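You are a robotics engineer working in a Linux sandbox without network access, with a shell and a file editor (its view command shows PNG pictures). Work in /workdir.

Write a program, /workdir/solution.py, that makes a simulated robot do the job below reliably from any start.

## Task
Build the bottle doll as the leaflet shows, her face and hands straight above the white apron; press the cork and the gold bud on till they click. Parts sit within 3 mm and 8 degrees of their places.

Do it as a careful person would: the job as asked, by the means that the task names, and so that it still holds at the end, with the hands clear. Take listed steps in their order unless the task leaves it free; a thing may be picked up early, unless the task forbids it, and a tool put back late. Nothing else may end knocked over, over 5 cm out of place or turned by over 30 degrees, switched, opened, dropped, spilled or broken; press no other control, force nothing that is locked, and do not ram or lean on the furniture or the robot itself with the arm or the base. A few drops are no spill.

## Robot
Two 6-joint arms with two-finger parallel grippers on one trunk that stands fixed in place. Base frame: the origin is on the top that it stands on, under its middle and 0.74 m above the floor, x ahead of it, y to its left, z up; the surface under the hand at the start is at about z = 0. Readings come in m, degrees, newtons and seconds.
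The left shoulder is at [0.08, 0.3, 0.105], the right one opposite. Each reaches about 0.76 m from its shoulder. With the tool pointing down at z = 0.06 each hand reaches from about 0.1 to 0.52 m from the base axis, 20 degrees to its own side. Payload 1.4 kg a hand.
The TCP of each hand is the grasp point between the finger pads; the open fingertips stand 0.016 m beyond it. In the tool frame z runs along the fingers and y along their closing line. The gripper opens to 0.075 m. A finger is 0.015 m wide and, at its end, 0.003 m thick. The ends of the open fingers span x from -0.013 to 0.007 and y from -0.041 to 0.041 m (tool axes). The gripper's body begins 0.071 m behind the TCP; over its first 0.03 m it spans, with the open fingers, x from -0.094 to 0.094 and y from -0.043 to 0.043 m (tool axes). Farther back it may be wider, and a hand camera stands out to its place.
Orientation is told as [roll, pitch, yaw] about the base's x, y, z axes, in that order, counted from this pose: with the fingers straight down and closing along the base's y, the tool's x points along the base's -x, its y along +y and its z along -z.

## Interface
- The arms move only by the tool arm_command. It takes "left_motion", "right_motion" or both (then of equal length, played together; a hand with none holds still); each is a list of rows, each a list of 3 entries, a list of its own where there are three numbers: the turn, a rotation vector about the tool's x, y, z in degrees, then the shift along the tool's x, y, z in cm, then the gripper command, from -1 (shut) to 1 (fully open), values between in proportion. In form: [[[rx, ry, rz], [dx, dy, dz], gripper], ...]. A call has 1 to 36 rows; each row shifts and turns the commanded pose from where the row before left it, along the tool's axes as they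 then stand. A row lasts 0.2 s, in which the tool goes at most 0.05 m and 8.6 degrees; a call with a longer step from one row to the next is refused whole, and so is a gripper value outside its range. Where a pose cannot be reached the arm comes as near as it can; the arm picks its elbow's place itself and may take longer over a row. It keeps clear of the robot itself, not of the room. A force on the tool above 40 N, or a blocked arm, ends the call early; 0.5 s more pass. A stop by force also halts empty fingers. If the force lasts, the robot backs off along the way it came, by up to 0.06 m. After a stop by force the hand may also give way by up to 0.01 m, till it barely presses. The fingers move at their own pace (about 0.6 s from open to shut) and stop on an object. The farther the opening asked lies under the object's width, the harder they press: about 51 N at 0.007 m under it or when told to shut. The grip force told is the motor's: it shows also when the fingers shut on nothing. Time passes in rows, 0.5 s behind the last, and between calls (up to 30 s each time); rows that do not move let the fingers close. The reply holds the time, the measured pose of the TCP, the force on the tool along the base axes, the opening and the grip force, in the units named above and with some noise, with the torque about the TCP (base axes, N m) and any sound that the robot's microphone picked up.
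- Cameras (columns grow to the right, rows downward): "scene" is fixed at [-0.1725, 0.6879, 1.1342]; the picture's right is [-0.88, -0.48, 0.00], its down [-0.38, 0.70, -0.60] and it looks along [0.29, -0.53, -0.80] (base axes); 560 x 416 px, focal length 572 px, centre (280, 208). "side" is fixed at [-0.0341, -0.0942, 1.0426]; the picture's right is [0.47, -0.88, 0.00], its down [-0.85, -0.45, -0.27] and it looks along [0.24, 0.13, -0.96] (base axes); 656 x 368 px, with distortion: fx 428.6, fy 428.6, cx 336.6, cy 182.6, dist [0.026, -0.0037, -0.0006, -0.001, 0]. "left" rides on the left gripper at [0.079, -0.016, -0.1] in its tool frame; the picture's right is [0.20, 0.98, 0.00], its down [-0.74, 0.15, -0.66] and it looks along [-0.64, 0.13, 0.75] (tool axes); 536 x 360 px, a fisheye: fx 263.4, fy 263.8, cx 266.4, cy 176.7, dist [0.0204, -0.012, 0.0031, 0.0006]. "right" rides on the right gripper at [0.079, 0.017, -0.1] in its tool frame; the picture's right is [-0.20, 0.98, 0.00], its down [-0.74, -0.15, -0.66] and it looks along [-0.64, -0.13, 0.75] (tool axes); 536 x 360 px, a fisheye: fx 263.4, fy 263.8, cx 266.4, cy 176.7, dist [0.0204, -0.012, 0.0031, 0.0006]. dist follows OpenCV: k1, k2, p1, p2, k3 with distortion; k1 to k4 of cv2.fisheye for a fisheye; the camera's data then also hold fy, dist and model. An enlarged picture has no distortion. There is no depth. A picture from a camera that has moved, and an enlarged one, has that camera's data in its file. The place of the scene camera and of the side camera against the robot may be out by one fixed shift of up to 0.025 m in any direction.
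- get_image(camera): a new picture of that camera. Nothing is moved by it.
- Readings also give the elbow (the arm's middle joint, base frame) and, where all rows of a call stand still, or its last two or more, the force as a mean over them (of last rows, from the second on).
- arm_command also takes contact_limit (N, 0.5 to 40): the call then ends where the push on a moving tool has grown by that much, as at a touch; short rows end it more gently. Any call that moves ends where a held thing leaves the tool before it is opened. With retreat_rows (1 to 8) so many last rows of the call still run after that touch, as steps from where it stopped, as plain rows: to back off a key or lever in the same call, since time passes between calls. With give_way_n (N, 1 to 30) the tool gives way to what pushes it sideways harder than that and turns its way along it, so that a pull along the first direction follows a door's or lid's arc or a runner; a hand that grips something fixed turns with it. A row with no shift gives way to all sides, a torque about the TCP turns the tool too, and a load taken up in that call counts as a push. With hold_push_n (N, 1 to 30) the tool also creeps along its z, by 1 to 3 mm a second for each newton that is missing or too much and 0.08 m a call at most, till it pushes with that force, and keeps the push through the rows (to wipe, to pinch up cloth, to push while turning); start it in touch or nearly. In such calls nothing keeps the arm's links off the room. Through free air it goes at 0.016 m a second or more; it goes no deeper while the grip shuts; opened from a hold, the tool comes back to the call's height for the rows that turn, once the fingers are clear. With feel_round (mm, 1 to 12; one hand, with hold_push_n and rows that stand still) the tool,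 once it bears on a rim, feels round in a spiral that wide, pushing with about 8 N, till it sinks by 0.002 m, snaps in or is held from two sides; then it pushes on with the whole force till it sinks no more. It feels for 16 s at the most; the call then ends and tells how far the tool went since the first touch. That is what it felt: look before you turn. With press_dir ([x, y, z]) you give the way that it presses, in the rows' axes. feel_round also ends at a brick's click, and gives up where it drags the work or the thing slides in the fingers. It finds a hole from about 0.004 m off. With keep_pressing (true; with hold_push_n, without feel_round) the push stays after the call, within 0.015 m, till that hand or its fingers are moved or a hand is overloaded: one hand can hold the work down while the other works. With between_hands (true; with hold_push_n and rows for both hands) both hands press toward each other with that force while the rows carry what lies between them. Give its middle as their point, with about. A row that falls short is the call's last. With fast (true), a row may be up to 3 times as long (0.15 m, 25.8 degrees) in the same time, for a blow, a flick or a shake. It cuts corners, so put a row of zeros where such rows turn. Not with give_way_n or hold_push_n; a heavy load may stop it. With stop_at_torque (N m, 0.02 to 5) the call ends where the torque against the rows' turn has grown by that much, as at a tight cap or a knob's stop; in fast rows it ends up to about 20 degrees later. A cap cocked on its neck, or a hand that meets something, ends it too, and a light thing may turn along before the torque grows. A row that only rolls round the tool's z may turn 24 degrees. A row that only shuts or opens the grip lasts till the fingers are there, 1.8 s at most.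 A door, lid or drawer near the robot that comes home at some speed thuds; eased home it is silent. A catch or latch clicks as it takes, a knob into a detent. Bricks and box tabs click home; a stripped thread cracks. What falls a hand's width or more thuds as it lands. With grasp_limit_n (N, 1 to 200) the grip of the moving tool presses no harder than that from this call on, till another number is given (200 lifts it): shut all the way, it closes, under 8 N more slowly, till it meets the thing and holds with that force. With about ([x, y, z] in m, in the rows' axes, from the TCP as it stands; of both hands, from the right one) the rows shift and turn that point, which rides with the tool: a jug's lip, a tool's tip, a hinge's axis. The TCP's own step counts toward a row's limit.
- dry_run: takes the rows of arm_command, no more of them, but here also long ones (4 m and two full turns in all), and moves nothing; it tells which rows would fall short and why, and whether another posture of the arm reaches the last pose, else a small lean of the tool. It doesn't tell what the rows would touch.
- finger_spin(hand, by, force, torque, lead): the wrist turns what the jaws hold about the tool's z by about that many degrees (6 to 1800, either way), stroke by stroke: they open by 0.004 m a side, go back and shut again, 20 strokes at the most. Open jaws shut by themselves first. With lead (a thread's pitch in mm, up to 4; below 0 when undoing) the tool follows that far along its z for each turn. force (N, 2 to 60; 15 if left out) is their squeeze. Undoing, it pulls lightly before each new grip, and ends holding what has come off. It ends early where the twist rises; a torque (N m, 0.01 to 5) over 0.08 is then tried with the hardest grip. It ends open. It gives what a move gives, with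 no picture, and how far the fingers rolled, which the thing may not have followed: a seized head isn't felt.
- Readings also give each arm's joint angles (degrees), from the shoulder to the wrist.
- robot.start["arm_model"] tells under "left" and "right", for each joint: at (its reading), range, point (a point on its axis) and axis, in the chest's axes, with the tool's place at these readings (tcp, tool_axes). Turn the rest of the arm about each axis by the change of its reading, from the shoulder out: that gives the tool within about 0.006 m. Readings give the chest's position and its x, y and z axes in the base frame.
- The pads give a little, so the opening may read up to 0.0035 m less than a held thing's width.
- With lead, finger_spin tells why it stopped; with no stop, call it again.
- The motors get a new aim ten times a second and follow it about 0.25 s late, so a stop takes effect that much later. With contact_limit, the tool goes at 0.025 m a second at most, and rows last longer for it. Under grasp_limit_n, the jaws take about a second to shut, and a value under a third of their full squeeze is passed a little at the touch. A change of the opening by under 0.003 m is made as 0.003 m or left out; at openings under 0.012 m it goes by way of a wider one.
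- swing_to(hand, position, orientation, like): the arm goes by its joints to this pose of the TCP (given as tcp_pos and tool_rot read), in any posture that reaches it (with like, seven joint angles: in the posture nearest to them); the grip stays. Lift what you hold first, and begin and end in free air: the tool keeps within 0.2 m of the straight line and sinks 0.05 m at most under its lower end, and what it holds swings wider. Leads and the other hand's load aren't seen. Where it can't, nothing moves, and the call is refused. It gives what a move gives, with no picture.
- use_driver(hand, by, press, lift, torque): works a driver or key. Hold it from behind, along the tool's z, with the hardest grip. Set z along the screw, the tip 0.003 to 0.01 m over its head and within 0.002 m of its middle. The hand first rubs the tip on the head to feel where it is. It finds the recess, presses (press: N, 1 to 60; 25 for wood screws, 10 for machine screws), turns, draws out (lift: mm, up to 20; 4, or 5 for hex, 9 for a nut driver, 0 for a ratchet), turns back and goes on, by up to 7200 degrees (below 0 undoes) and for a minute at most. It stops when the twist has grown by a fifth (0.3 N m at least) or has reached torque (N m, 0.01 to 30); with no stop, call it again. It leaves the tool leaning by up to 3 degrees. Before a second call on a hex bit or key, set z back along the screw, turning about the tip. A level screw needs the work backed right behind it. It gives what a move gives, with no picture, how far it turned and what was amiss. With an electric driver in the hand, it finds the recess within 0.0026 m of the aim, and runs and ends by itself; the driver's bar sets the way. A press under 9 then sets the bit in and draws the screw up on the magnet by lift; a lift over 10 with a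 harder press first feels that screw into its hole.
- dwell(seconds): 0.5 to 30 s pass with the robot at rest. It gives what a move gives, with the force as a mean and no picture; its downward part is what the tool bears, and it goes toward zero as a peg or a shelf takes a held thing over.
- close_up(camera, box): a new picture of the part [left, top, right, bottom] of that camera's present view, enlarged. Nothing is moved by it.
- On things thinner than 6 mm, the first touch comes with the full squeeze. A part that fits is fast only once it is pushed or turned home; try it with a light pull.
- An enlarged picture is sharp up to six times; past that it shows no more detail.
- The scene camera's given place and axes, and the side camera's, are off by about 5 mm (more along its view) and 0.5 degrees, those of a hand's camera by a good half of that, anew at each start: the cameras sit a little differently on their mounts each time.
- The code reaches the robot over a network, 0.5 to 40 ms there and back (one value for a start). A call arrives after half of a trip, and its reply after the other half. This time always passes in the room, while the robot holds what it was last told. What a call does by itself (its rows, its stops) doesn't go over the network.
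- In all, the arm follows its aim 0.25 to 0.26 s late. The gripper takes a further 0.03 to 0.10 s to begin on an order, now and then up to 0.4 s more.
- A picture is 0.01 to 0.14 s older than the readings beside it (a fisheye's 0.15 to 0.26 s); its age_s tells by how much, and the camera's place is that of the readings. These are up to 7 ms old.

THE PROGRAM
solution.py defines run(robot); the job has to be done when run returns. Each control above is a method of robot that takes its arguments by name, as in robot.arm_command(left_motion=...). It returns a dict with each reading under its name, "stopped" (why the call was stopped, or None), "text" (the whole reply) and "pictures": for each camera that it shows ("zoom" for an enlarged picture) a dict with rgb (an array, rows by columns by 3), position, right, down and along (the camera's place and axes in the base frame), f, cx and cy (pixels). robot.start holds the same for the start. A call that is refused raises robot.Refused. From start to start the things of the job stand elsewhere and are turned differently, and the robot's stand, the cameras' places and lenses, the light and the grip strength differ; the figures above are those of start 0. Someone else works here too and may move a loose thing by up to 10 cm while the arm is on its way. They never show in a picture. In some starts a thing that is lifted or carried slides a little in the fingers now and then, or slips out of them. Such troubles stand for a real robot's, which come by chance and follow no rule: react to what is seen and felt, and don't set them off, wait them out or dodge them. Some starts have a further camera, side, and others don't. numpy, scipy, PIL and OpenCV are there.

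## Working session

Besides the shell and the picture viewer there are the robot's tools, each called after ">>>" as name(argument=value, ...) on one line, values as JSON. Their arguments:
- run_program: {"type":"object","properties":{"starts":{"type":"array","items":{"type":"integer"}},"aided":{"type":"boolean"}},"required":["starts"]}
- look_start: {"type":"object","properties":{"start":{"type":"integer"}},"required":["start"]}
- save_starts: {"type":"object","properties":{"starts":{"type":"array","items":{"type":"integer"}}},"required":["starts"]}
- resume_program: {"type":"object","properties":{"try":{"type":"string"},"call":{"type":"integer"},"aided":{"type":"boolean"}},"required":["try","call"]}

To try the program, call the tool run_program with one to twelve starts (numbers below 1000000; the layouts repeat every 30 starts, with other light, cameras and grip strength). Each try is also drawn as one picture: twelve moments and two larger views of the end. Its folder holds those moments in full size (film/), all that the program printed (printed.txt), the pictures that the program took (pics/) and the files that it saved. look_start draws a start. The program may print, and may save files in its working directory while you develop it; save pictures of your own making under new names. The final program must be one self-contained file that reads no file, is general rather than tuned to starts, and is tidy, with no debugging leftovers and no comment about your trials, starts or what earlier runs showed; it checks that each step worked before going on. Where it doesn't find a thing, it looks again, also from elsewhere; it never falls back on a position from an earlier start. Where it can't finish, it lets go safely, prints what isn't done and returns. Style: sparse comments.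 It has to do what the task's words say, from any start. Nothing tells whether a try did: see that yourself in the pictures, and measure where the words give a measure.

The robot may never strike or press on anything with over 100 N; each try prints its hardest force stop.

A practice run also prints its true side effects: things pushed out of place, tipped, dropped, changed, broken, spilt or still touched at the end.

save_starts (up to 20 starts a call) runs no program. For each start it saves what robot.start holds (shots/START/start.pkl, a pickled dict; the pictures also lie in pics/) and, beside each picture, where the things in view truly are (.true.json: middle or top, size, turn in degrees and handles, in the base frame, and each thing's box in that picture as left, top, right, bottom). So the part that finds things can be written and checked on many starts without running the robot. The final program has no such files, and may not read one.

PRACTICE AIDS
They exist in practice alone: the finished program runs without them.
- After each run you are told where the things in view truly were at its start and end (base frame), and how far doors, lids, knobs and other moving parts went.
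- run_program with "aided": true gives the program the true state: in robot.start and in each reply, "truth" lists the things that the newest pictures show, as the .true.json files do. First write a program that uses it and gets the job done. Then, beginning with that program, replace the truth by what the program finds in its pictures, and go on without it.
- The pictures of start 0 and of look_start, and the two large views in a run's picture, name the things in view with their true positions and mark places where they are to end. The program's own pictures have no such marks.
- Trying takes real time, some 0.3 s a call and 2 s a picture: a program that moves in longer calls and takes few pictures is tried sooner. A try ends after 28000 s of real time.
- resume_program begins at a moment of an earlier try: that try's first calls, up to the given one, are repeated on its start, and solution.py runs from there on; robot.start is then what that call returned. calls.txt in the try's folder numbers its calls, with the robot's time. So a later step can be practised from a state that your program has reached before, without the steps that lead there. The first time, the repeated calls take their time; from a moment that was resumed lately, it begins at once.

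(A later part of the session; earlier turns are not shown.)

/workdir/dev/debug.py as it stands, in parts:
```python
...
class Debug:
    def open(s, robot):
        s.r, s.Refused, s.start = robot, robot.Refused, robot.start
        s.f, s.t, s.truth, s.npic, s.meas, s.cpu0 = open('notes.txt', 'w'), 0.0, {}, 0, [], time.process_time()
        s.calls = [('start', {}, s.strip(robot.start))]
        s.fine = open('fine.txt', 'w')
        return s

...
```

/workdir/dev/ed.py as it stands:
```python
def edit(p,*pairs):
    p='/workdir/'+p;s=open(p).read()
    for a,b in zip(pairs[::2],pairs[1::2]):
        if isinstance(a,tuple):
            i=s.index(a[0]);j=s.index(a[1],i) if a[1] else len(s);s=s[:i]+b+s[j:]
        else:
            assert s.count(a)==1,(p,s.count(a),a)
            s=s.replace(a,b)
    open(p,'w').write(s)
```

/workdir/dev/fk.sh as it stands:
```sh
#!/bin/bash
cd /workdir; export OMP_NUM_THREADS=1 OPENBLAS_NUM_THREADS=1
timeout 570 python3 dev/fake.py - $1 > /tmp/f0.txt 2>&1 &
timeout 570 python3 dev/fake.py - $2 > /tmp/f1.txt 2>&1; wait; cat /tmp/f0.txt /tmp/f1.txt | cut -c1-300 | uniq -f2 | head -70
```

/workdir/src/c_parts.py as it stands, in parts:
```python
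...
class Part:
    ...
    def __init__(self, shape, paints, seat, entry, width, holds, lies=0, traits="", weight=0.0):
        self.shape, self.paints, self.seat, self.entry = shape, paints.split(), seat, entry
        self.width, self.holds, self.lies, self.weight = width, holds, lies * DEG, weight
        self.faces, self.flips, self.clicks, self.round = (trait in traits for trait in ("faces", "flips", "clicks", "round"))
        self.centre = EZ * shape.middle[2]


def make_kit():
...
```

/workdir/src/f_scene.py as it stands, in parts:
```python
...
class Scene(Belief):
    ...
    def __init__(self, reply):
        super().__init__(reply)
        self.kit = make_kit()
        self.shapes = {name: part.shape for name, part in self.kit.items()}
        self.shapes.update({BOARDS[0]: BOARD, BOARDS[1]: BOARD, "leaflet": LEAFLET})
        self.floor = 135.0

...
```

```bash
cd /workdir && cat src/j_job.py
```

```text
# ---------------------------------------------------------------- the job

# Poses of the left hand that together overlook its half of the table: x, y, heading, lean, bank.
SURVEY = [(320, 340, 20, 10, 15), (360, 460, -80, -10, -15), (320, 260, -60, 0, -15), (320, 140, 40, -10, 15)]
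PUSHED, SLID = spread([3, 3, 1], [3, 3, 6]), spread(2.5, 9)
NUDGED = spread([3, 3, 0.2], [0.3, 0.3, 4])


class Job:
    def __init__(self, robot):
        self.scene = Scene(robot.start)
        self.arms = {side: Arm(robot, self.scene, side) for side in SIDE}
        self.planner, self.finder = Planner(self.scene), Finder(self.scene)
        self.done, self.clicked, self.searches = [], set(), 0

    # Getting about

    def sides_near(self, point):
        return sorted(SIDE, key=lambda side: norm(point - foot_of(side)))

    def go(self, side, T):
        scene, arm = self.scene, self.arms[side]
        crowded = scene.clearance(side, np.array([T, backed(T, -STAND_OFF)]), scene.gap[side], scene.arm_balls(other(side)), False, False)
        way = arm.route(T) if crowded.min() > 10 else None
        if way is None:
            self.park(other(side))
            way = arm.route(T)
        if way is None:
            raise Setback(f"the {side} arm finds no free way")
        arm.travel(way)

    def park(self, side):
        arm = self.arms[side]
        if norm((arm.T - resting_pose(side))[:3, 3]) > 15:
            way = arm.route(resting_pose(side))
            if way is None:
                raise Setback(f"the {side} arm finds no way back")
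            arm.travel(way)

    # Looking

    def begin(self):
        for side, arm in self.arms.items():
            arm.glide(pose(tool_rot(0, 4 * DEG), np.r_[arm.T[:2, 3], 150]), rest=0)
            arm.glide(pose(tool_rot(0, 10 * DEG), np.r_[arm.T[:2, 3] - [15, 0], 185]))
            for opening in (75, 30):
                arm.grip(opening)
                self.scene.measure_fingers(arm.picture(apply(arm.T, box([7], [-opening / 2 - 8, opening / 2 + 8], [-35, 18])), 8))
            self.park(side)

    def survey(self):
        """Wide pictures of the whole table, from somewhat other poses each time."""
        scene, finder, rng = self.scene, self.finder, np.random.default_rng(self.searches)
        finder.pictures = []
        for side, arm in self.arms.items():
            if scene.carried(side):
                continue
            arm.grip(0)
            for x, y, *angles in SURVEY:
                heading, lean, bank = (np.array(angles) + min(self.searches, 1) * rng.uniform([-25, 0, -8], [25, 15, 8])) * DEG
                T = pose(tool_rot(SIDE[side] * heading, lean, SIDE[side] * bank), [x, SIDE[side] * y, 200])
                if self.planner.reachable(side, T) and scene.clearance(side, T[None], 0, scene.thing_balls(side)) > 14:
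                    self.go(side, T)
                    finder.pictures.append(arm.picture())
            self.park(side)
            if not self.searches:
                arm.gain[:] = finder.balance(side)
        self.searches += 1
        finder.spot_fixtures()

    def look(self, side, names, moved=None):
        """One enlarged picture around the first of the things; tells whether that one was where it was thought."""
        scene, name = self.scene, names[0]
        pic = self.arms[side].picture(apply(scene.where(name), scene.shapes[name].points[:60]), 14)
        return [scene.measure(pic, other_name, moved if other_name == name else None) for other_name in names][0]

    def identify(self, side, name, spot, parent="table"):
        radius = self.scene.shapes[name].radius
        centre = spot + (self.scene.kit[name].centre * 0.8 if parent == "table" else 0)
        return self.finder.identify(self.arms[side].picture(centre[None], 1.25 * radius + 14), name, spot, parent)

    def ground(self, name):
        """Takes a part to stand upright on the ground if it looks so."""
        scene, part = self.scene, self.scene.kit[name]
        if part.flips and tilt_of(scene.where(name)) > np.pi / 2:
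            scene.recast(name, pose(rot(np.pi * EX), 2 * part.centre))
        T = scene.where(name)
        if tilt_of(T) < 9 * DEG:
            scene.stand(name, float(scene.support(T[:3, 3][None])[0]), 4)

    def face(self, name, spot, rise=55 * DEG):
        """Brings a free hand's camera to bear on a spot; tells which hand."""
        scene, distance = self.scene, 170 + 2 * self.scene.shapes[name].radius
        for reach in (distance, distance + 70):
            for side in self.sides_near(spot):
                T = None if scene.carried(side) else self.planner.view(side, spot + scene.kit[name].centre, reach, rise, skip=[name])
                if T is not None:
                    self.arms[side].grip(0)
                    self.go(side, T)
                    return side
        return None

    def inspect(self, name, spot, rise=55 * DEG):
        side = self.face(name, spot, 35 * DEG if name in ("bottle", "bud") else rise)
        if side and self.identify(side, name, spot):
            self.ground(name)
            DBG.say("found", name, DBG.off(self.scene, name))  #D
            return True
        return False

    def inspect_cork_hole(self):
        scene = self.scene
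        if scene.holder(BOARDS[0]):
            T = scene.where(BOARDS[0]) @ pose(p=CORK_HOLE)
            side = self.face("cork", T[:3, 3], 30 * DEG)
            scene.put("cork", "table", T, spread([1.5, 1.5, 0.5], [1.5, 1.5, 0]))
            if not (side and self.look(side, ["cork"], NUDGED)):
                scene.forget("cork")
        return scene.holder("cork")

    def spot(self, name):
        if name == "cork" and self.inspect_cork_hole():
            return True
        return any(self.inspect(name, spot) for spot in self.finder.candidates(name)[:2 + self.searches // 2])

    def take_stock(self):
        scene = self.scene
        self.survey()
        for name in ("bottle", "cork"):
            self.spot(name)
        scene.floor = 72.0 if scene.holder("bottle") and scene.holder("cork") else scene.floor
        for name in scene.kit:
            if not scene.holder(name):
                self.spot(name)

    def find(self, name):
        for _ in range(3):
            self.survey()
            if self.spot(name):
                return
        raise GiveUp(f"the {name} can't be found")

    def recognise(self, side, name):
        """Checks from where the hand is that a part lies as believed; raises if plans for it have to be made anew."""
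        scene, before = self.scene, self.scene.where(name)
        parent = scene.parent[name]
        if self.look(side, [name], SLID if parent in SIDE else PUSHED):
            change = untwist(inv(before) @ scene.where(name))
            if parent in SIDE or norm(change[:3]) < 8 and norm(change[3:5]) < 12 * DEG:
                return
        elif parent in SIDE:
            self.identify(side, name, scene.centre(name), side)
        else:
            spot = scene.centre(name)
            spot[2] = scene.support(spot[None])[0]
            scene.forget(name)
            if parent == "table" and self.identify(side, name, spot):
                self.ground(name)
        raise Setback(f"the {name} isn't as it was")

    # Handling

    def holds(self, side, name):
        return self.scene.gap[side] > min(0.6 * self.scene.kit[name].width, self.scene.kit[name].width - 4.5)

    def grasp(self, side, name, G):
        scene, arm, part = self.scene, self.arms[side], self.scene.kit[name]
        opening = self.planner.opening_for(side, name, scene.where(name) @ G)
        arm.grip(opening)
        self.go(side, backed(scene.where(name) @ G, STAND_OFF))
        for back in (20, 0):
            self.recognise(side, name)
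            arm.glide(backed(scene.where(name) @ G, back), 8)
        arm.settle(scene.where(name) @ G, (0.9, 0.7))
        DBG.say("grasp", name, side, "open", opening, DBG.off(scene, name), "miss", untwist(inv(scene.where(name) @ G) @ arm.T)[:3], "lag", arm.lag())  #D
        arm.grip(0)
        DBG.say("gap", scene.gap[side])  #D
        if not -6.5 < scene.gap[side] - part.width < 3 or not self.holds(side, name):
            arm.grip(opening)
            scene.loosen(name, PUSHED, part.centre)
            arm.glide(backed(arm.T, STAND_OFF), 8)
            raise Setback(f"the grip on the {name} isn't right")
        scene.hand_over(name, side)
        scene.loosen(name, spread(1.2, 3), part.centre)

    def pick(self, side, name, G):
        arm = self.arms[side]
        self.grasp(side, name, G)
        arm.relax()
        arm.exert(self.scene.kit[name].weight)
        arm.glide(shifted(arm.T, LIFT * EZ), 6)
        self.recognise(side, name)
        DBG.say("held", name, untwist(self.scene.local[name] @ G) / spread(1, 1), DBG.off(self.scene, name))  #D

    def release(self, side, name, parent):
        scene, arm = self.scene, self.arms[side]
        opening = self.planner.opening_for(side, name, arm.T, None, (14, 8), 0.5) or scene.kit[name].width + 8
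        arm.exert(0)
        arm.relax()
        scene.hand_over(name, parent)
        away = backed(arm.T, np.array([6, 20, STAND_OFF]))
        arm.grip(opening)
        for T, speed in zip(away, (3, 5, 10)):
            arm.nudge(T, speed)

    def set_down(self, side, name, goal):
        scene, arm, part = self.scene, self.arms[side], self.scene.kit[name]
        self.go(side, shifted(goal @ inv(scene.local[name]), LIFT * EZ))
        self.recognise(side, name)
        H = goal @ inv(scene.local[name])
        corners = hand_shape(round(part.width + 14))
        H = shifted(H, max(0, 0.8 - (scene.above_ground(apply(H, corners.V)) - corners.V_padding).min()) * EZ)
        if not self.planner.reachable(side, H):
            raise Setback(f"the {name} has shifted in the fingers")
        arm.glide(shifted(H, 5 * EZ), 6)
        arm.nudge(shifted(H, 2 * EZ))
        arm.nudge(shifted(H, -0.3 * EZ))
        self.release(side, name, "table")
        scene.loosen(name, spread([1.5, 1.5, 2], [2, 2, 2]) * (1 + tilt_of(goal) / (8 * DEG)), part.centre)
        self.recognise(side, name)
        self.ground(name)
        DBG.say("set down", name, DBG.off(scene, name))  #D

    def watch(self, side, name, poses):
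        """Brings the other hand's camera to see the doll from the side; tells whether it got there."""
        scene, part, watcher = self.scene, self.scene.kit[name], other(side)
        point = apply(scene.where("bottle"), [(0.7 * min(part.entry, STEM_TOP) + 0.3 * part.seat) * EZ])[0]
        across = bearing(poses[0][:3, 1]) + np.array([0, np.pi])
        for distance in (235, 290):
            T = self.planner.view(watcher, point, distance, 12 * DEG, across, ["bottle", name, *scene.on_doll()], poses)
            if T is not None:
                self.arms[watcher].grip(0)
                self.go(watcher, T)
                return True
        self.park(watcher)
        return False

    def check_bottle(self, side):
        """Looks whether the doll still stands where it was."""
        scene = self.scene
        if not self.look(side, ["bottle"], NUDGED):
            scene.forget("bottle")
            raise Setback("the bottle isn't where it was")

    def line_up(self, side, name, watched):
        """Measures the held part against the neck or stem under it."""
        scene, part = self.scene, self.scene.kit[name]
        spindle, frame = scene.spindle(name)
        top = min(part.entry, NECK_TOP if spindle == "bottle" else STEM_TOP)
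        points = np.vstack([apply(scene.where(name), part.shape.points[:60]), apply(frame, [top * EZ, (top - 55) * EZ])])
        points = points[points[:, 2] < top + 85]
        sure = []
        for viewer in [side] + [other(side)] * watched:
            pic = self.arms[viewer].picture(points, 16)
            held = scene.measure(pic, name, SLID if viewer == side else None)
            below = [scene.measure(pic, thing) for thing in dict.fromkeys([spindle, *scene.on_doll()[-1:]])]
            sure.append((held, any(below)))
        if not sure[0][0]:
            self.recognise(side, name)
        if not np.any(sure, 0)[1]:
            raise Setback(f"the {spindle} isn't seen under the {name}")

    def thread(self, side, name, goal):
        scene, arm, part = self.scene, self.arms[side], self.scene.kit[name]
        spin = bearing((inv(scene.spindle(name)[1]) @ goal)[:3, 0])

        def hand_at(height):
            return scene.spindle(name)[1] @ pose(rotz(spin), height * EZ) @ inv(scene.local[name])

        heights = np.linspace(part.entry + HOVER, part.seat, 4)
        watched = self.watch(side, name, [hand_at(h) for h in heights] + [backed(hand_at(part.seat), STAND_OFF)])
        if watched:
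            self.check_bottle(other(side))
        self.go(side, hand_at(part.entry + HOVER))
        for height in (6, 2):
            self.line_up(side, name, watched)
            if not self.planner.reachable(side, np.array([hand_at(h) for h in heights])):
                raise Setback(f"the {name} has shifted in the fingers")
            arm.nudge(hand_at(part.entry + height))
            mouth = apply(scene.local[name], [(min(part.entry, NECK_TOP) - part.entry) * (name == "cork") * EZ])[0]
            arm.settle(hand_at(part.entry + height), (0.2 + 0.15 * height, 1.2), mouth)
        DBG.say("aligned", name, "watched", watched, (inv(scene.spindle(name)[1]) @ scene.where(name))[:3, 3], "lag", arm.lag(), DBG.off(scene, name), "|", DBG.off(scene, "bottle"))  #D
        self.lower(side, name, hand_at)
        if watched:
            self.look(other(side), ["bottle"], NUDGED)
            self.look(other(side), [name], spread([0.5, 0.5, 4], [2, 2, 12]))

    def height_on_doll(self, name):
        return (inv(self.scene.where("bottle")) @ self.scene.where(name))[2, 3]

    def lower(self, side, name, hand_at):
        """Guides the held part down to its seat, presses it home if it clicks, and lets go."""
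        scene, arm, part = self.scene, self.arms[side], self.scene.kit[name]
        height, arm.clicked = self.height_on_doll(name), False
        bottom = part.seat + (0.3 if not part.clicks else 0)
        while height > bottom:
            height = max(height - (3 if height > part.entry - 7 else 14 if height > part.seat + 18 else 5), bottom)
            arm.nudge(hand_at(height), 3.5)
            behind = self.height_on_doll(name) - height
            DBG.note("lower", round(height, 1), round(behind, 1), (inv(scene.spindle(name)[1]) @ scene.where(name))[:2, 3], "lag", arm.lag(), scene.reply[side + "_contact_force"])  #D
            if behind > 2 and arm.felt() > 4:
                if height + behind > (part.entry - 3 if part.clicks else part.seat + 3):
                    raise Setback(f"the {name} sticks")
                break
        if part.clicks:
            self.press(side, name, hand_at)
        DBG.say("seated", name, np.array(scene.misfit(name)) / [1, 1, DEG, DEG], arm.clicked, "|", DBG.off(scene, "bottle"))  #D
        self.release(side, name, "bottle")
        self.drop_in(name)

    def press(self, side, name, hand_at):
        """Pushes straight down, harder and harder, till the part clicks."""
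        arm, part = self.arms[side], self.scene.kit[name]
        arm.relax()
        try:
            for newtons in spaced(3, 36, 3):
                height = self.height_on_doll(name)
                aim = arm.reading_for(hand_at(height))
                if arm.clicked or height < part.seat - 9 or slack_of(pushing(inverse(aim, side), side, -newtons * EZ)) < 0:
                    break
                arm.send([aim] * 2, 2, -newtons * EZ)
                DBG.note("press", newtons, round(self.height_on_doll(name), 1), "lag", arm.lag(), self.scene.reply[side + "_contact_force"], arm.clicked, self.scene.gap[side])  #D
        finally:
            if arm.clicked:
                self.clicked.add(name)

    def drop_in(self, name):
        """Takes a part that was let go on the neck or stem to have come to rest on its seat."""
        scene, part = self.scene, self.scene.kit[name]
        spin = 0 if name == "cork" else bearing((inv(scene.where("bottle")) @ scene.where(name))[:3, 0])
        scene.put(name, "bottle", pose(rotz(spin), part.seat * EZ), spread([0.5, 0.5, 1.5], [1, 1, 4 * (part.faces or name == "necklace")]))
        scene.loosen("bottle", spread([1.5, 1.5, 0.02], [0.05, 0.05, 2]))

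    def adjust(self, name):
        """Takes hold of a part on the doll again, to turn it or press it home."""
        scene = self.scene
        moves = {side: self.planner.onto_doll(side, name) for side in SIDE}
        if not any(moves.values()):
            raise Setback(f"the {name} can't be gripped on the doll")
        side = min((side for side in SIDE if moves[side]), key=lambda side: moves[side][0])
        _, G, goal = moves[side]
        spin = bearing((inv(scene.spindle(name)[1]) @ goal)[:3, 0])
        self.park(other(side))
        self.grasp(side, name, G)
        self.recognise(side, name)

        def hand_at(height):
            return scene.spindle(name)[1] @ pose(rotz(spin), height * EZ) @ inv(scene.local[name])

        self.arms[side].settle(hand_at(self.height_on_doll(name) + 0.5), (1, 1.5))
        self.lower(side, name, hand_at)

    def see_front(self, height, rise):
        """Looks at the doll from as near its front as a free hand gets; tells which hand."""
        scene, doll = self.scene, self.scene.where("bottle")
        point = apply(doll, [height * EZ])[0]
        for side in sorted(SIDE, key=lambda side: doll[:3, 0] @ unit(point - foot_of(side))):
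            T = self.planner.view(side, point, 260, rise, bearing(-doll[:3, 0]), ["bottle", *scene.on_doll()])
            if T is not None and not scene.carried(side):
                self.arms[side].grip(0)
                self.go(side, T)
                self.check_bottle(side)
                return side
        raise Setback("there is no view of the bottle")

    def sits(self, name):
        """Tells whether a part on the doll sits as it should."""
        scene, part = self.scene, self.scene.kit[name]
        if not self.look(self.see_front(0.75 * part.seat + 15, 22 * DEG), [name], spread([0.5, 0.5, 4], [2, 2, 12])):
            scene.forget(name)
            raise Setback(f"the {name} isn't on the doll")
        beside, above, tilt, turn = scene.misfit(name)
        DBG.say("sits", name, np.array([beside, above, tilt / DEG, turn / DEG]), DBG.off(scene, name), "|", DBG.off(scene, "bottle"))  #D
        return beside < 2.5 and abs(above) < 2.5 and abs(turn) < 4 * DEG and (name in self.clicked or not part.clicks)

    # Steps

    def place_bottle(self):
        """One step toward the bottle standing between the arms, its apron to the right one; True once it does."""
        scene, planner = self.scene, self.planner
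        for _ in range(2):
            if scene.parent["bottle"] == "table" and scene.turn_doubt("bottle") > 4 * DEG:
                self.see_front(55, 35 * DEG)
        T, spot, side = scene.where("bottle"), planner.work_spot(), scene.parent["bottle"]
        if side in SIDE:
            move = planner.bottle_move(side, spot)
            self.set_down(side, "bottle", move[2] if move else pose(rotz(bearing(T[:3, 0])), T[:3, 3] * [1, 1, 0]))
            return False
        if tilt_of(T) < 5 * DEG and norm(T[:3, 3] - spot) < 30 and abs(wrap(bearing(T[:3, 0]) - FRONT)) < 20 * DEG:
            return True
        moves = [(move[0], side, move[1]) for side in SIDE if (move := planner.bottle_move(side, spot))]
        if not moves:
            return tilt_of(T) < 5 * DEG
        _, side, G = min(moves, key=lambda move: move[0])
        self.pick(side, "bottle", G)
        return False

    def place(self, name):
        """One step toward the part sitting on the doll; True once it does."""
        scene, planner, parent = self.scene, self.planner, self.scene.parent[name]
        if parent == "bottle":
            if self.sits(name):
                return True
            self.adjust(name)
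        elif parent in SIDE:
            if move := planner.onto_doll(parent, name):
                self.thread(parent, name, move[2])
            elif move := planner.turn_over(parent, name):
                self.set_down(parent, name, move[2])
            else:
                raise Setback(f"there is no place for the {name}")
        else:
            for side in self.sides_near(scene.centre(name)):
                move = planner.onto_doll(side, name)
                DBG.say("plan", name, side, move and round(move[0], 2))  #D
                if move := move or planner.turn_over(side, name):
                    self.pick(side, name, move[1])
                    return False
            scene.forget(name)
            raise Setback(f"the {name} can't be gripped")
        return False

    def recover(self):
        """Gets the hands clear of the doll, and notes what they have lost."""
        scene = self.scene
        for side, arm in self.arms.items():
            for name in [name for name in scene.kit if scene.parent.get(name) == side]:
                part = scene.kit[name]
                threaded = name != "bottle" and scene.holder("bottle") and scene.misfit(name)[0] < 8
                threaded = threaded and self.height_on_doll(name) < part.entry + 4
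                arm.send([arm.aim], 2)
                if threaded and (name in self.clicked or not self.holds(side, name)):
                    self.release(side, name, "bottle")
                    self.drop_in(name)
                elif threaded:
                    arm.glide(shifted(arm.T, (part.entry + HOVER - self.height_on_doll(name)) * EZ), 6)
                    scene.loosen("bottle", NUDGED / 2)
                elif not self.holds(side, name):
                    scene.forget(name)

    def build(self):
        scene = self.scene
        self.begin()
        self.take_stock()
        scene.floor = 0.0
        for name in scene.kit:
            for _ in range(18):
                try:
                    for needed in ("bottle", name):
                        if not scene.holder(needed):
                            self.find(needed)
                    if self.place_bottle() if name == "bottle" else self.place(name):
                        self.done.append(name)
                        DBG.say("DONE", name)  #D
                        break
                except Setback as setback:
                    DBG.say("SETBACK", setback)  #D
                    if DBG.enough(): raise GiveUp("debug")  #D
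                    self.recover()
            else:
                raise GiveUp(f"the {name} won't go on")
        for side in SIDE:
            self.park(side)


def run(robot):
    job = Job(robot)
    try:
        job.build()
        print("The doll is built.")
    except (GiveUp, Setback) as reason:
        DBG.say("GIVE UP", reason)  #D
        print(f"Stopped: {reason}. Not done: " + ", ".join(name for name in job.scene.kit if name not in job.done))
```

```bash
cd /workdir && python3 - <<'E'
exec(open('/workdir/dev/ed.py').read())
edit('src/f_scene.py', """        super().__init__(reply)
        self.kit = make_kit()
""", """        self.kit = make_kit()
        super().__init__(reply)
""")
E
cat src/g_arm.py src/c_parts.py; dev/fk.sh 12 29
```

```text
# ---------------------------------------------------------------- moving

class Setback(Exception):
    """A step didn't go as planned; the job takes stock and tries again."""


class GiveUp(Exception):
    """The job can't be finished."""


def resting_pose(side):
    return pose(tool_rot(0, 35 * DEG), [320, 385 * SIDE[side], 255])


def shortened(way, free):
    """The stops after the first that are left when every stop that can be skipped is skipped."""
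    if len(way) == 1:
        return []
    last = next(i for i in range(len(way) - 1, 0, -1) if i == 1 or free(way[0], way[i]))
    return [way[last]] + shortened(way[last:], free)


class Arm:
    """One arm. Poses given to it are true ones; aim is the reading that it is sent to while it exerts force."""

    def __init__(self, robot, scene, side):
        self.robot, self.scene, self.side = robot, scene, side
        self.aim = self.told = scene.read[side]
        self.opening, self.force, self.adrift = 75.0, np.zeros(3), False
        self.gain, self.clicked = np.ones(3, np.float32), False

    @property
    def T(self):
        return self.scene.where(self.side)

    def reading_for(self, T):
        return forward(self.scene.joints_for(self.side, T), self.side)

    def commands(self, aims, forces):
        return forward(pushing(inverse(aims, self.side), self.side, forces), self.side)

    def send(self, aims, rest=0, force=None):
        before, self.force = self.force, self.force if force is None else force
        told = self.commands(np.array(aims), np.linspace(before, self.force, len(aims) + 1)[1:])
        told = np.array([self.told, *told, *[told[-1]] * rest])
        steps = untwist(inv(told[:-1]) @ told[1:])
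        rows = [[(d[3:] / DEG).tolist(), (d[:3] / 10).tolist(), self.opening / 37.5 - 1] for d in steps]
        for first in range(0, len(rows), 36):
            try:
                reply = self.robot.arm_command(**{self.side + "_motion": rows[first:first + 36]})
            except self.robot.Refused as refusal:
                self.start_afresh(True)
                raise Setback(f"a move was refused: {refusal}")
            self.scene.note(reply)
            self.clicked |= "click" in reply["text"].lower()
            trouble = reply["stopped"] or next((key for key in reply if "out of reach" in key), None)
            if trouble:
                self.start_afresh(True)
                raise Setback(f"the {self.side} arm stopped: {trouble}")
        self.aim, self.told = aims[-1], told[-1]

    def start_afresh(self, adrift):
        """Takes the arm to be told to stay where it is; if adrift, that is taken up again in free air."""
        self.aim, self.adrift = self.scene.read[self.side], adrift
        self.force = self.force * (not adrift)
        self.told = self.commands(self.aim, self.force)

    def exert(self, newtons):
        """Has the tool pull up, or push down, with that force where it is."""
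        if newtons != self.force[2]:
            self.send([self.aim] * int(1 + abs(newtons - self.force[2]) / 3), 1, newtons * EZ)

    def felt(self):
        """The upward force on the tool."""
        return self.scene.reply[self.side + "_contact_force"][2]

    def follow(self, dense, speed, rest):
        """Runs along closely spaced aims, easing in and out."""
        steps = untwist(inv(dense[:-1]) @ dense[1:])
        effort = np.r_[0, np.cumsum(np.maximum(norm(steps[:, :3]) / speed, norm(steps[:, 3:]) / (7.5 * DEG)) + 1e-9)]
        count = int(effort[-1]) + 1 + 2 * (effort[-1] > 1.5)
        pace = np.minimum(1, np.minimum(np.arange(1, count + 1), np.arange(count, 0, -1)) / 2.5)
        pace = pace if pace.sum() >= effort[-1] else np.ones(count)
        at = np.interp(np.cumsum(pace) / pace.sum() * effort[-1], effort, np.arange(len(dense)))
        i = np.minimum(at.astype(int), len(steps) - 1)
        self.send(dense[i] @ twist(steps[i] * (at - i)[:, None]), rest)

    def glide(self, T, speed=14, rest=1):
        self.follow(blend(self.aim, self.reading_for(T), np.linspace(0, 1, 12)), speed, rest)

    def nudge(self, T, speed=5, gain=1.0):
        """Moves the aim by as much as the hand is off T, so that friction and sag drop out."""
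        lag = untwist(inv(self.scene.read[self.side]) @ self.aim)
        lag = lag / np.maximum(np.repeat(norm(lag.reshape(2, 3)), 3) / spread(8, 1.2), 1)
        step = gain * untwist(inv(self.scene.read[self.side]) @ self.reading_for(T))
        aim = self.scene.read[self.side] @ twist(step) @ twist(lag)
        self.follow(blend(self.aim, aim, np.linspace(0, 1, 4)), speed, 1)

    def lag(self):
        return (self.aim - self.scene.read[self.side])[:3, 3]

    def settle(self, T, tolerance, point=(0, 0, 0)):
        """Nudges till a point of the tool is within the tolerance (sideways, in height) of its place."""
        for _ in range(5):
            off = (apply(T, [point]) - apply(self.T, [point]))[0]
            near = norm(off[:2]) < tolerance[0] and abs(off[2]) < tolerance[1]
            if near and norm(untwist(inv(self.T) @ T)[3:]) < 0.9 * DEG or norm(self.lag()) > 7:
                break
            self.nudge(T, 3, 0.85)

    def relax(self):
        self.follow(blend(self.aim, self.scene.read[self.side], np.linspace(0, 1, 4)), 5, 1)

    def grip(self, opening):
        opening = float(np.clip(opening, 0, 75))
        if opening != self.opening:
            self.opening = opening
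            self.send([self.aim], 2)

    def route(self, goal):
        """Joint-space waypoints to the goal that keep clear of everything, or None."""
        scene, side = self.scene, self.side
        balls = np.vstack([scene.thing_balls(side), scene.arm_balls(other(side))])
        start, end = scene.joints(side), scene.joints_for(side, goal)
        ends = np.array([self.T, goal])
        tight = scene.clearance(side, ends, scene.gap[side], balls)

        def free(a, b):
            q = a + np.outer(np.linspace(0, 1, 4 + int(np.abs(b - a).max() / (1.8 * DEG))), b - a)
            T = scene.truly(side, q)
            away = norm(T[:, None, :3, 3] - ends[:, :3, 3])
            needed = np.minimum(14, (tight - 2 + 0.12 * away).min(1))
            return (scene.clearance(side, T, scene.gap[side], balls) >= needed).all()

        if free(start, end):
            return [end]
        rng, trees = np.random.default_rng(0), ([[start]], [[end]])
        for k in range(120):
            tree, facing = trees[k % 2], trees[1 - k % 2]
            path = tree[-1 if rng.random() < 0.5 else rng.integers(len(tree))]
            q = path[-1] + rng.normal(0, 14 * DEG, (60, 6)) * rng.uniform(0.2, 1.2, (60, 1))
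            q = q[slack_of(q) > 4 * DEG]
            T = scene.truly(side, q)
            merit = scene.clearance(side, T, scene.gap[side], balls) + 0.12 * np.minimum(T[:, 2, 3], 300)
            merit -= 14 * norm(q - facing[0][0]) + 10 * norm(q - path[-1])
            step = next((q[i] for i in np.argsort(-merit)[:3] if free(path[-1], q[i])), None)
            if step is not None:
                tree.append(path + [step])
                for rest in (facing[0], facing[-1], min(facing, key=lambda branch: norm(branch[-1] - step))):
                    if free(step, rest[-1]):
                        return shortened((tree[-1] + rest[::-1])[::-1 if k % 2 else 1], free)
        return None

    def travel(self, way):
        for q in way:
            start = inverse(self.aim, self.side)
            dense = forward(start + np.outer(np.linspace(0, 1, 60), q - start), self.side)
            self.follow(dense, 30 if self.scene.carried(self.side) else 40, int(q is way[-1]))
        if self.adrift:
            self.start_afresh(False)

    def picture(self, points=None, margin=0.0):
        """A new picture from this hand: the whole view, or enlarged around the points."""
        if points is None:
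            data = self.robot.get_image(camera=self.side)["pictures"][self.side]
        else:
            whole = Picture(self.robot.start["pictures"][self.side], self.side)
            X = apply(inv(self.scene.where(self.side + " camera")), points)
            uv, pad = whole.project(X), (margin * whole.f[0] / norm(X))[:, None]
            low, high = (uv - pad).min(0), (uv + pad).max(0)
            half = int(np.clip((high - low).max() / 2, 45, whole.size.min() / 2 - 1))
            u, v = np.clip((low + high) / 2, half, whole.size - half).astype(int).tolist()
            data = self.robot.close_up(camera=self.side, box=[u - half, v - half, u + half, v + half])["pictures"]["zoom"]
        pic = Picture(data, self.side)
        pic.gain, pic.reply = self.gain, self.scene.reply
        pic.number = DBG.npic  #D
        return pic


# ---------------------------------------------------------------- the kit

DRESS = belly((27.8, 0), (28, 44), (20.1, 80), "red", (2, 3.9), 10)


def dress_radius(z):
    return np.interp(z, [p[1] for p in DRESS], [p[0] for p in DRESS])


def half_apron(z):
    return np.interp(z, [14, 76], [39.4, 21.4]) * DEG


def bottle_shape():
    body = banded(DRESS[:-1] + [(20.1, 80, "skin")], (0, 1.7, "yellow"), (1.7, 12.4, "green"), (12.4, 14.3, "yellow"))
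    neck = [(12.5, 80, "skin"), (12.5, 128.7, "skin"), (11.2, 130, "skin"), (9.7, 130, "skin"), (8.7, 129, "any"),
            (8.7, 95, "any"), (0, 95, "any")]

    def border(angle, z, left, right):
        r, higher = dress_radius(z), dress_radius(z + 1)
        e = np.c_[np.cos(angle), np.sin(angle), 0 * angle]
        return painted_line(e * r[:, None] + np.outer(z, EZ), unit(e + np.outer(r - higher, EZ)), left, right)

    def apron(V, paint):
        front = (np.abs(bearing(V)) < half_apron(V[:, 2])) & (V[:, 2] < 76.7)
        return np.where(front & (paint == colour("red")), colour("white"), paint)

    z = np.linspace(16, 76, 50)
    lines = [border(half_apron(z), z, "white", "red"), border(-half_apron(z), z, "red", "white")]
    return Shape([[(0, 0, "any")] + body + neck], 1.6, 0.7, apron, lines)


def bodice_shape():
    lathes = [belly((17.3, 0), (19.4, 19.3), (16.4, 28), "green", (1.1, 2.2), 5) + bore(12.9, 28, "green", 1.0)]
    arm = np.array([[0.1, 19.3, 21.6], [2.1, 28.8, 15.6], [8.6, 33, 8.2], [21.7, 21.2, 8.1], [24.8, 4.5, 12.4]])
    for P in (arm, arm * [1, -1, 1]):
        lathes += [rod(P[0], P[1], 4.6, "green"), ball(P[2], 3.3, "skin"), ball(P[3], 3.3, "skin"), ball(P[4], 4.5, "skin")]
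        lathes += [rod(a, b, 3.3, "skin") for a, b in zip(P[1:], P[2:])]
    return Shape(lathes)


def head_shape():
    radius, middle = 19.5, 18 * EZ
    skull = [(radius * np.cos(t), 18 + radius * np.sin(t), "black") for t in np.linspace(-1, 1, 25) * np.arcsin(18 / radius)]

    def oval(turn, rise, width, height, inside, outside):
        t = np.linspace(0, 2 * np.pi, int(7 * width))
        y, z = width * np.cos(t) / radius, height * np.sin(t) / radius
        N = np.c_[np.sqrt(1 - y * y - z * z), y, z] @ (rotz(turn * DEG) @ rot(-rise * DEG * EY)).T
        line = painted_line(middle + radius * N, N, inside, outside)
        return line[line[:, 2] > 0.3]

    def face(V, paint):
        d = (V - middle) @ rot(22 * DEG * EY)
        inside = (d[:, 0] > 0) & (np.hypot(d[:, 1] / 17.5, d[:, 2] / 17.1) < 1) & (norm(d) > radius - 0.2)
        return np.where(inside, colour("skin"), paint)

    lines = [oval(0, -22, 17.5, 17.1, "skin", "black")] + [oval(s, 3.4, 3.7, 2, "white", "skin") for s in (21, -21)]
    return Shape([skull + bore(3.3, 36, "black"), ball([-21.9, 0, 16.9], 9.1, "black")], 0.9, paint=face, lines=lines)


def pot_shape(radius, height, paint):
    r, h = radius, height
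    wall = belly((0.56 * r, 0), (r, 0.42 * h), (0.555 * r, 0.85 * h), paint, (2.2, 2.1))
    wall += [(0.555 * r, 0.89 * h, paint), (0.693 * r, 0.935 * h, paint), (0.693 * r, h, paint)]
    wall = banded(wall, (0.133 * h, 0.17 * h, "white"), (0.17 * h, 0.584 * h, "any"), (0.584 * h, 0.668 * h, "white"))
    return Shape([wall + bore(3.4, h, paint)], 0.8)


def ring_shape(radius, height, hole, paint):
    return Shape([[(radius, 0, paint), (radius, height, paint)] + bore(hole, height, paint)], 0.8)


def necklace_shape():
    pearls = [ball(rotz(a) @ [17.9, 0, 4.5], 4.1, "white") for a in np.arange(13) * 2 * np.pi / 13]
    return Shape([[(15.1, 0, "gold"), (15.1, 9, "gold")] + bore(12.9, 9, "gold", 1.0)] + pearls, 0.9)


def cork_shape():
    return Shape([[(0, -13, "any"), (7, -13, "any"), (8.3, -11, "any"), (8.3, 0, "skin"), (12.5, 0, "skin"), (12.5, 5, "skin"),
                   (3, 5, "stem"), (3, 108.5, "stem"), (2, 109.5, "stem"), (0, 109.5, "stem")]])


def bud_shape():
    socket = [(0, 22, "gold"), (0, 11, "any"), (3.2, 11, "any"), (3.2, 0.8, "gold"), (4, 0, "gold")]
    return Shape([belly((6.7, 0), (8.3, 7.4), (0.7, 22), "gold", (3.1, 1.9), 6) + socket], 0.6)


NECK_TOP, STEM_TOP = 130.0, 239.5


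class Part:
    """seat and entry: the height of its foot on the finished doll, and where it first meets the neck or stem.

    width and holds: where the fingers grip it. lies: its tilt in degrees when it lies on its side.
    """

    def __init__(self, shape, paints, seat, entry, width, holds, lies=0, traits="", weight=0.0):
        self.shape, self.paints, self.seat, self.entry = shape, paints.split(), seat, entry
        self.width, self.holds, self.lies, self.weight = width, holds, lies * DEG, weight
        self.faces, self.flips, self.clicks, self.round = (trait in traits for trait in ("faces", "flips", "clicks", "round"))
        self.centre = EZ * shape.middle[2]


def make_kit():
    return {
        "bottle": Part(bottle_shape(), "red", 0, 0, 25, [104, 116], 90, "faces", 3.8),
        "sash": Part(ring_shape(20.7, 10, 12.9, "yellow"), "yellow", 80, NECK_TOP, 41.4, [7], 0, "round flips"),
        "bodice": Part(bodice_shape(), "green", 90, NECK_TOP, 38.8, [20, 22.5], 0, "faces"),
        "necklace": Part(necklace_shape(), "white gold", 118, NECK_TOP, 43.5, [4.8], 0, "flips"),
        "cork": Part(cork_shape(), "stem skin", 130, NECK_TOP + 13, 6, [24, 36, 50], 95, "round clicks"),
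        "head": Part(head_shape(), "black", 135, STEM_TOP, 39, [18], 90, "faces"),
        "pad": Part(ring_shape(14.1, 8, 3.4, "pink"), "pink", 171, STEM_TOP, 28.2, [5.5], 0, "round flips"),
        "large pot": Part(pot_shape(21, 28, "orange"), "orange", 179, STEM_TOP, 42, [11.8], 113, "round"),
        "small pot": Part(pot_shape(16, 22, "blue"), "blue", 207, STEM_TOP, 32, [9.3], 113, "round"),
        "bud": Part(bud_shape(), "gold", 229, STEM_TOP, 16.6, [7.5], 92, "round clicks"),
    }


BOARD_TOP = 18.0
BOARD = Slab([box([-119.6, 119.6], [-99.6, 99.6], [0, BOARD_TOP])], "wood", step=4)
PEGS = np.array([[x, y, z] for x, y in ((-59, 44), (47, 43), (59, -44), (-47, -43), (0, 0)) for z in (21, 25)], float)
SHEET = pose(rot(27 * DEG * EY))
LEAFLET = Solid([apply(SHEET, box([0, 3], [-210, 210], [0, 297]))], "white", step=5)

# Sections through a finger: z, its edges in x, its inner and outer face in y.
FINGER = [(15, -4.7, 6.8, -0.05, 2.85), (-13.5, -30, 6.7, 0.6, 8.1), (-55, -69, 6.7, 3.55, 25.8)]


@lru_cache(maxsize=200)
def hand_shape(gap, whole=True):
    """The gripper in its tool frame; whole adds what lies behind its own camera."""
    cuts = [np.array([[far, inner, z], [near, inner, z], [near, outer, z], [far, inner + 2, z]]) + EY * gap / 2
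            for z, far, near, inner, outer in FINGER]
    root = np.vstack([cuts[2], box([-98, 7], [gap / 2 + 4, gap / 2 + 27], [-72, -58])])
    pieces = [np.vstack(cuts[:2]), np.vstack(cuts[1:]), root]
    blocks = [piece * [1, s, 1] for piece in pieces for s in (1, -1)] + [box([-98, 7], [-43, 43], [-90, -68])]
    if whole:
        blocks += [box([-76, -12], [-32, 32], [-235, -90]), box([70, 100], [-30, 30], [-128, -96]),
                   box([-15, 75], [-20, 20], [-132, -112])]
    shape = Solid(blocks, "grey", 0 if whole else 4, 0.8, [0, 0, 1, 1, 3, 3, 4, 5, 6, 5])
    shape.creases = shape.creases[shape.creases[:, 2] > -45]
    return shape
12 24s 451s 282 [300.  10.] t0, sd, sash 1.05, bodic 1.15, neckl 1.43, cork 0.72, head 0.78, pad 1.69, large 0.8, small 0.93, bud 1.52
29 27s 449s 283 [300.  10.] t0, sd, sash 1.1, bodic 1.21, neckl 1.44, cork 0.74, head 1.26, pad 1.7, large 0.74, small 0.83, bud 1.48
```

```bash
cd /workdir && python3 dev/build.py dev && cat dev/build.py | head -120
```

```text
2353 lines
import sys,glob,re
mode=sys.argv[1] if len(sys.argv)>1 else 'dev'
src=''.join(open(f).read() for f in sorted(glob.glob('/workdir/src/*.py')))
if mode=='final':
    src=''.join(l for l in src.splitlines(True) if not l.rstrip().endswith('#D'))
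    assert 'DBG' not in src
else:
    src+=open('/workdir/dev/debug.py').read()
    for f in sys.argv[2:]: src+='\n'+open(f).read()
    src+='''
_run = run
def run(robot):
    try:
        _run(DBG.open(robot))
    except Exception:
        DBG.say(traceback.format_exc())
        print(traceback.format_exc()[-400:])
    finally:
        DBG.close()
'''
compile(src,'solution.py','exec')
open('/workdir/solution.py','w').write(src);print(len(src.splitlines()),'lines')
```

>>> run_program(starts=[12,29], aided=true)

```text
start 12: the program ran to its end; ended at 611 s after 366 calls; force stops 0; side effects: none; picture: runs/012_start12/film.png
truly, at the start (base frame, m): dress bottle middle [0.385, 0.005, 0.065], turned 11.0 degrees; yarn sash middle [0.278, 0.327, 0.023], turned 100.0 degrees; bodice middle [0.309, 0.244, 0.032], turned -55.0 degrees; pearl necklace middle [0.372, 0.343, 0.023], turned 100.0 degrees; doll head middle [0.305, -0.188, 0.036], turned -116.0 degrees; yarn pad middle [0.227, -0.195, 0.022], turned 71.0 degrees; large water pot middle [0.348, -0.354, 0.032], turned -133.0 degrees; small water pot middle [0.348, -0.088, 0.011], turned 39.0 degrees; long-stemmed cork middle [0.422, 0.261, 0.066], turned 100.0 degrees; gold bud middle [0.311, -0.265, 0.029], turned 111.0 degrees; bodice board middle [0.35, 0.294, 0.009], turned -80.0 degrees; bead board middle [0.315, -0.264, 0.014], turned -69.0 degrees; doll leaflet middle [0.602, 0.05, 0.133], turned -90.0 degrees; yellow t-shirt middle [0.533, 0.619, 0.032], its own corners (two of the hem, then the upper outer ends) [[0.454, 0.615, 0.001], [0.526, 0.623, 0.001], [0.582, 0.521, 0.001], [0.478, 0.696, 0.001]], the middle of its top edge [0.617, 0.596, 0.005], 21% lying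 open
truly, at the end (base frame, m): dress bottle middle [0.298, 0.01, 0.065], turned -50.0 degrees; yarn sash middle [0.297, 0.01, 0.085], turned 68.0 degrees; bodice middle [0.294, 0.007, 0.105], turned -48.0 degrees; pearl necklace middle [0.297, 0.01, 0.123], turned 47.0 degrees; doll head middle [0.305, -0.188, 0.036], turned -116.0 degrees; yarn pad middle [0.227, -0.195, 0.022], turned 71.0 degrees; large water pot middle [0.348, -0.354, 0.032], turned -133.0 degrees; small water pot middle [0.348, -0.088, 0.011], turned 39.0 degrees; long-stemmed cork middle [0.296, 0.01, 0.178], turned 56.0 degrees; gold bud middle [0.311, -0.265, 0.029], turned 111.0 degrees; bead board middle [0.315, -0.264, 0.014], turned -69.0 degrees; bodice board middle [0.35, 0.294, 0.009], turned -80.0 degrees; doll leaflet middle [0.602, 0.05, 0.133], turned -90.0 degrees
Stopped: debug. Not done: cork, head, pad, large pot, small pot, bud

start 29: the program ran to its end; ended at 1019 s after 669 calls; force stops 0; side effects: doll cork is still touched; picture: runs/012_start29/film.png
truly, at the start (base frame, m): dress bottle middle [0.387, 0.047, 0.065], turned -96.0 degrees; yarn sash middle [0.254, 0.38, 0.023], turned 97.0 degrees; bodice middle [0.279, 0.296, 0.032], turned -58.0 degrees; pearl necklace middle [0.348, 0.391, 0.023], turned 97.0 degrees; doll head middle [0.309, -0.097, 0.036], turned 38.0 degrees; yarn pad middle [0.212, -0.194, 0.022], turned 166.0 degrees; large water pot middle [0.436, -0.215, 0.032], turned -128.0 degrees; small water pot middle [0.416, -0.3, 0.029], turned 73.0 degrees; long-stemmed cork middle [0.393, 0.306, 0.066], turned 97.0 degrees; gold bud middle [0.317, -0.188, 0.029], turned 75.0 degrees; bodice board middle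 [0.323, 0.343, 0.009], turned -83.0 degrees; bead board middle [0.322, -0.189, 0.014], turned -105.0 degrees; doll leaflet middle [0.603, 0.142, 0.133], turned -94.0 degrees; yellow t-shirt middle [0.533, 0.669, 0.032], its own corners (two of the hem, then the upper outer ends) [[0.454, 0.665, 0.001], [0.526, 0.673, 0.001], [0.582, 0.571, 0.001], [0.478, 0.746, 0.001]], the middle of its top edge [0.617, 0.646, 0.005], 21% lying open
truly, at the end (base frame, m): dress bottle middle [0.29, 0.387, 0.16], turned 1.0 degrees; yarn sash middle [0.296, 0.386, 0.179], turned 96.0 degrees; bodice middle [0.302, 0.381, 0.198], turned -1.0 degrees; pearl necklace middle [0.307, 0.385, 0.215], turned 110.0 degrees; doll head middle [0.309, -0.097, 0.036], turned 38.0 degrees; yarn pad middle [0.212, -0.194, 0.022], turned 166.0 degrees; large water pot middle [0.436, -0.215, 0.032], turned -128.0 degrees; small water pot middle [0.416, -0.3, 0.029], turned 73.0 degrees; long-stemmed cork middle [0.327, 0.384, 0.268], turned 91.0 degrees; gold bud middle [0.317, -0.188, 0.029], turned 75.0 degrees; bodice board middle [0.323, 0.343, 0.009], turned -83.0 degrees; bead board middle [0.322, -0.189, 0.014], turned -105.0 degrees; doll leaflet middle [0.603, 0.142, 0.133], turned -94.0 degrees; yellow t-shirt middle [0.533, 0.669, 0.032], its own corners (two of the hem, then the upper outer ends) [[0.454, 0.665, 0.001], [0.526, 0.673, 0.001], [0.582, 0.571, 0.001], [0.478, 0.746, 0.001]], the middle of its top edge [0.617, 0.646, 0.005], 21% lying open
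Stopped: the bottle can't be found. Not done: cork, head, pad, large pot, small pot, bud
```

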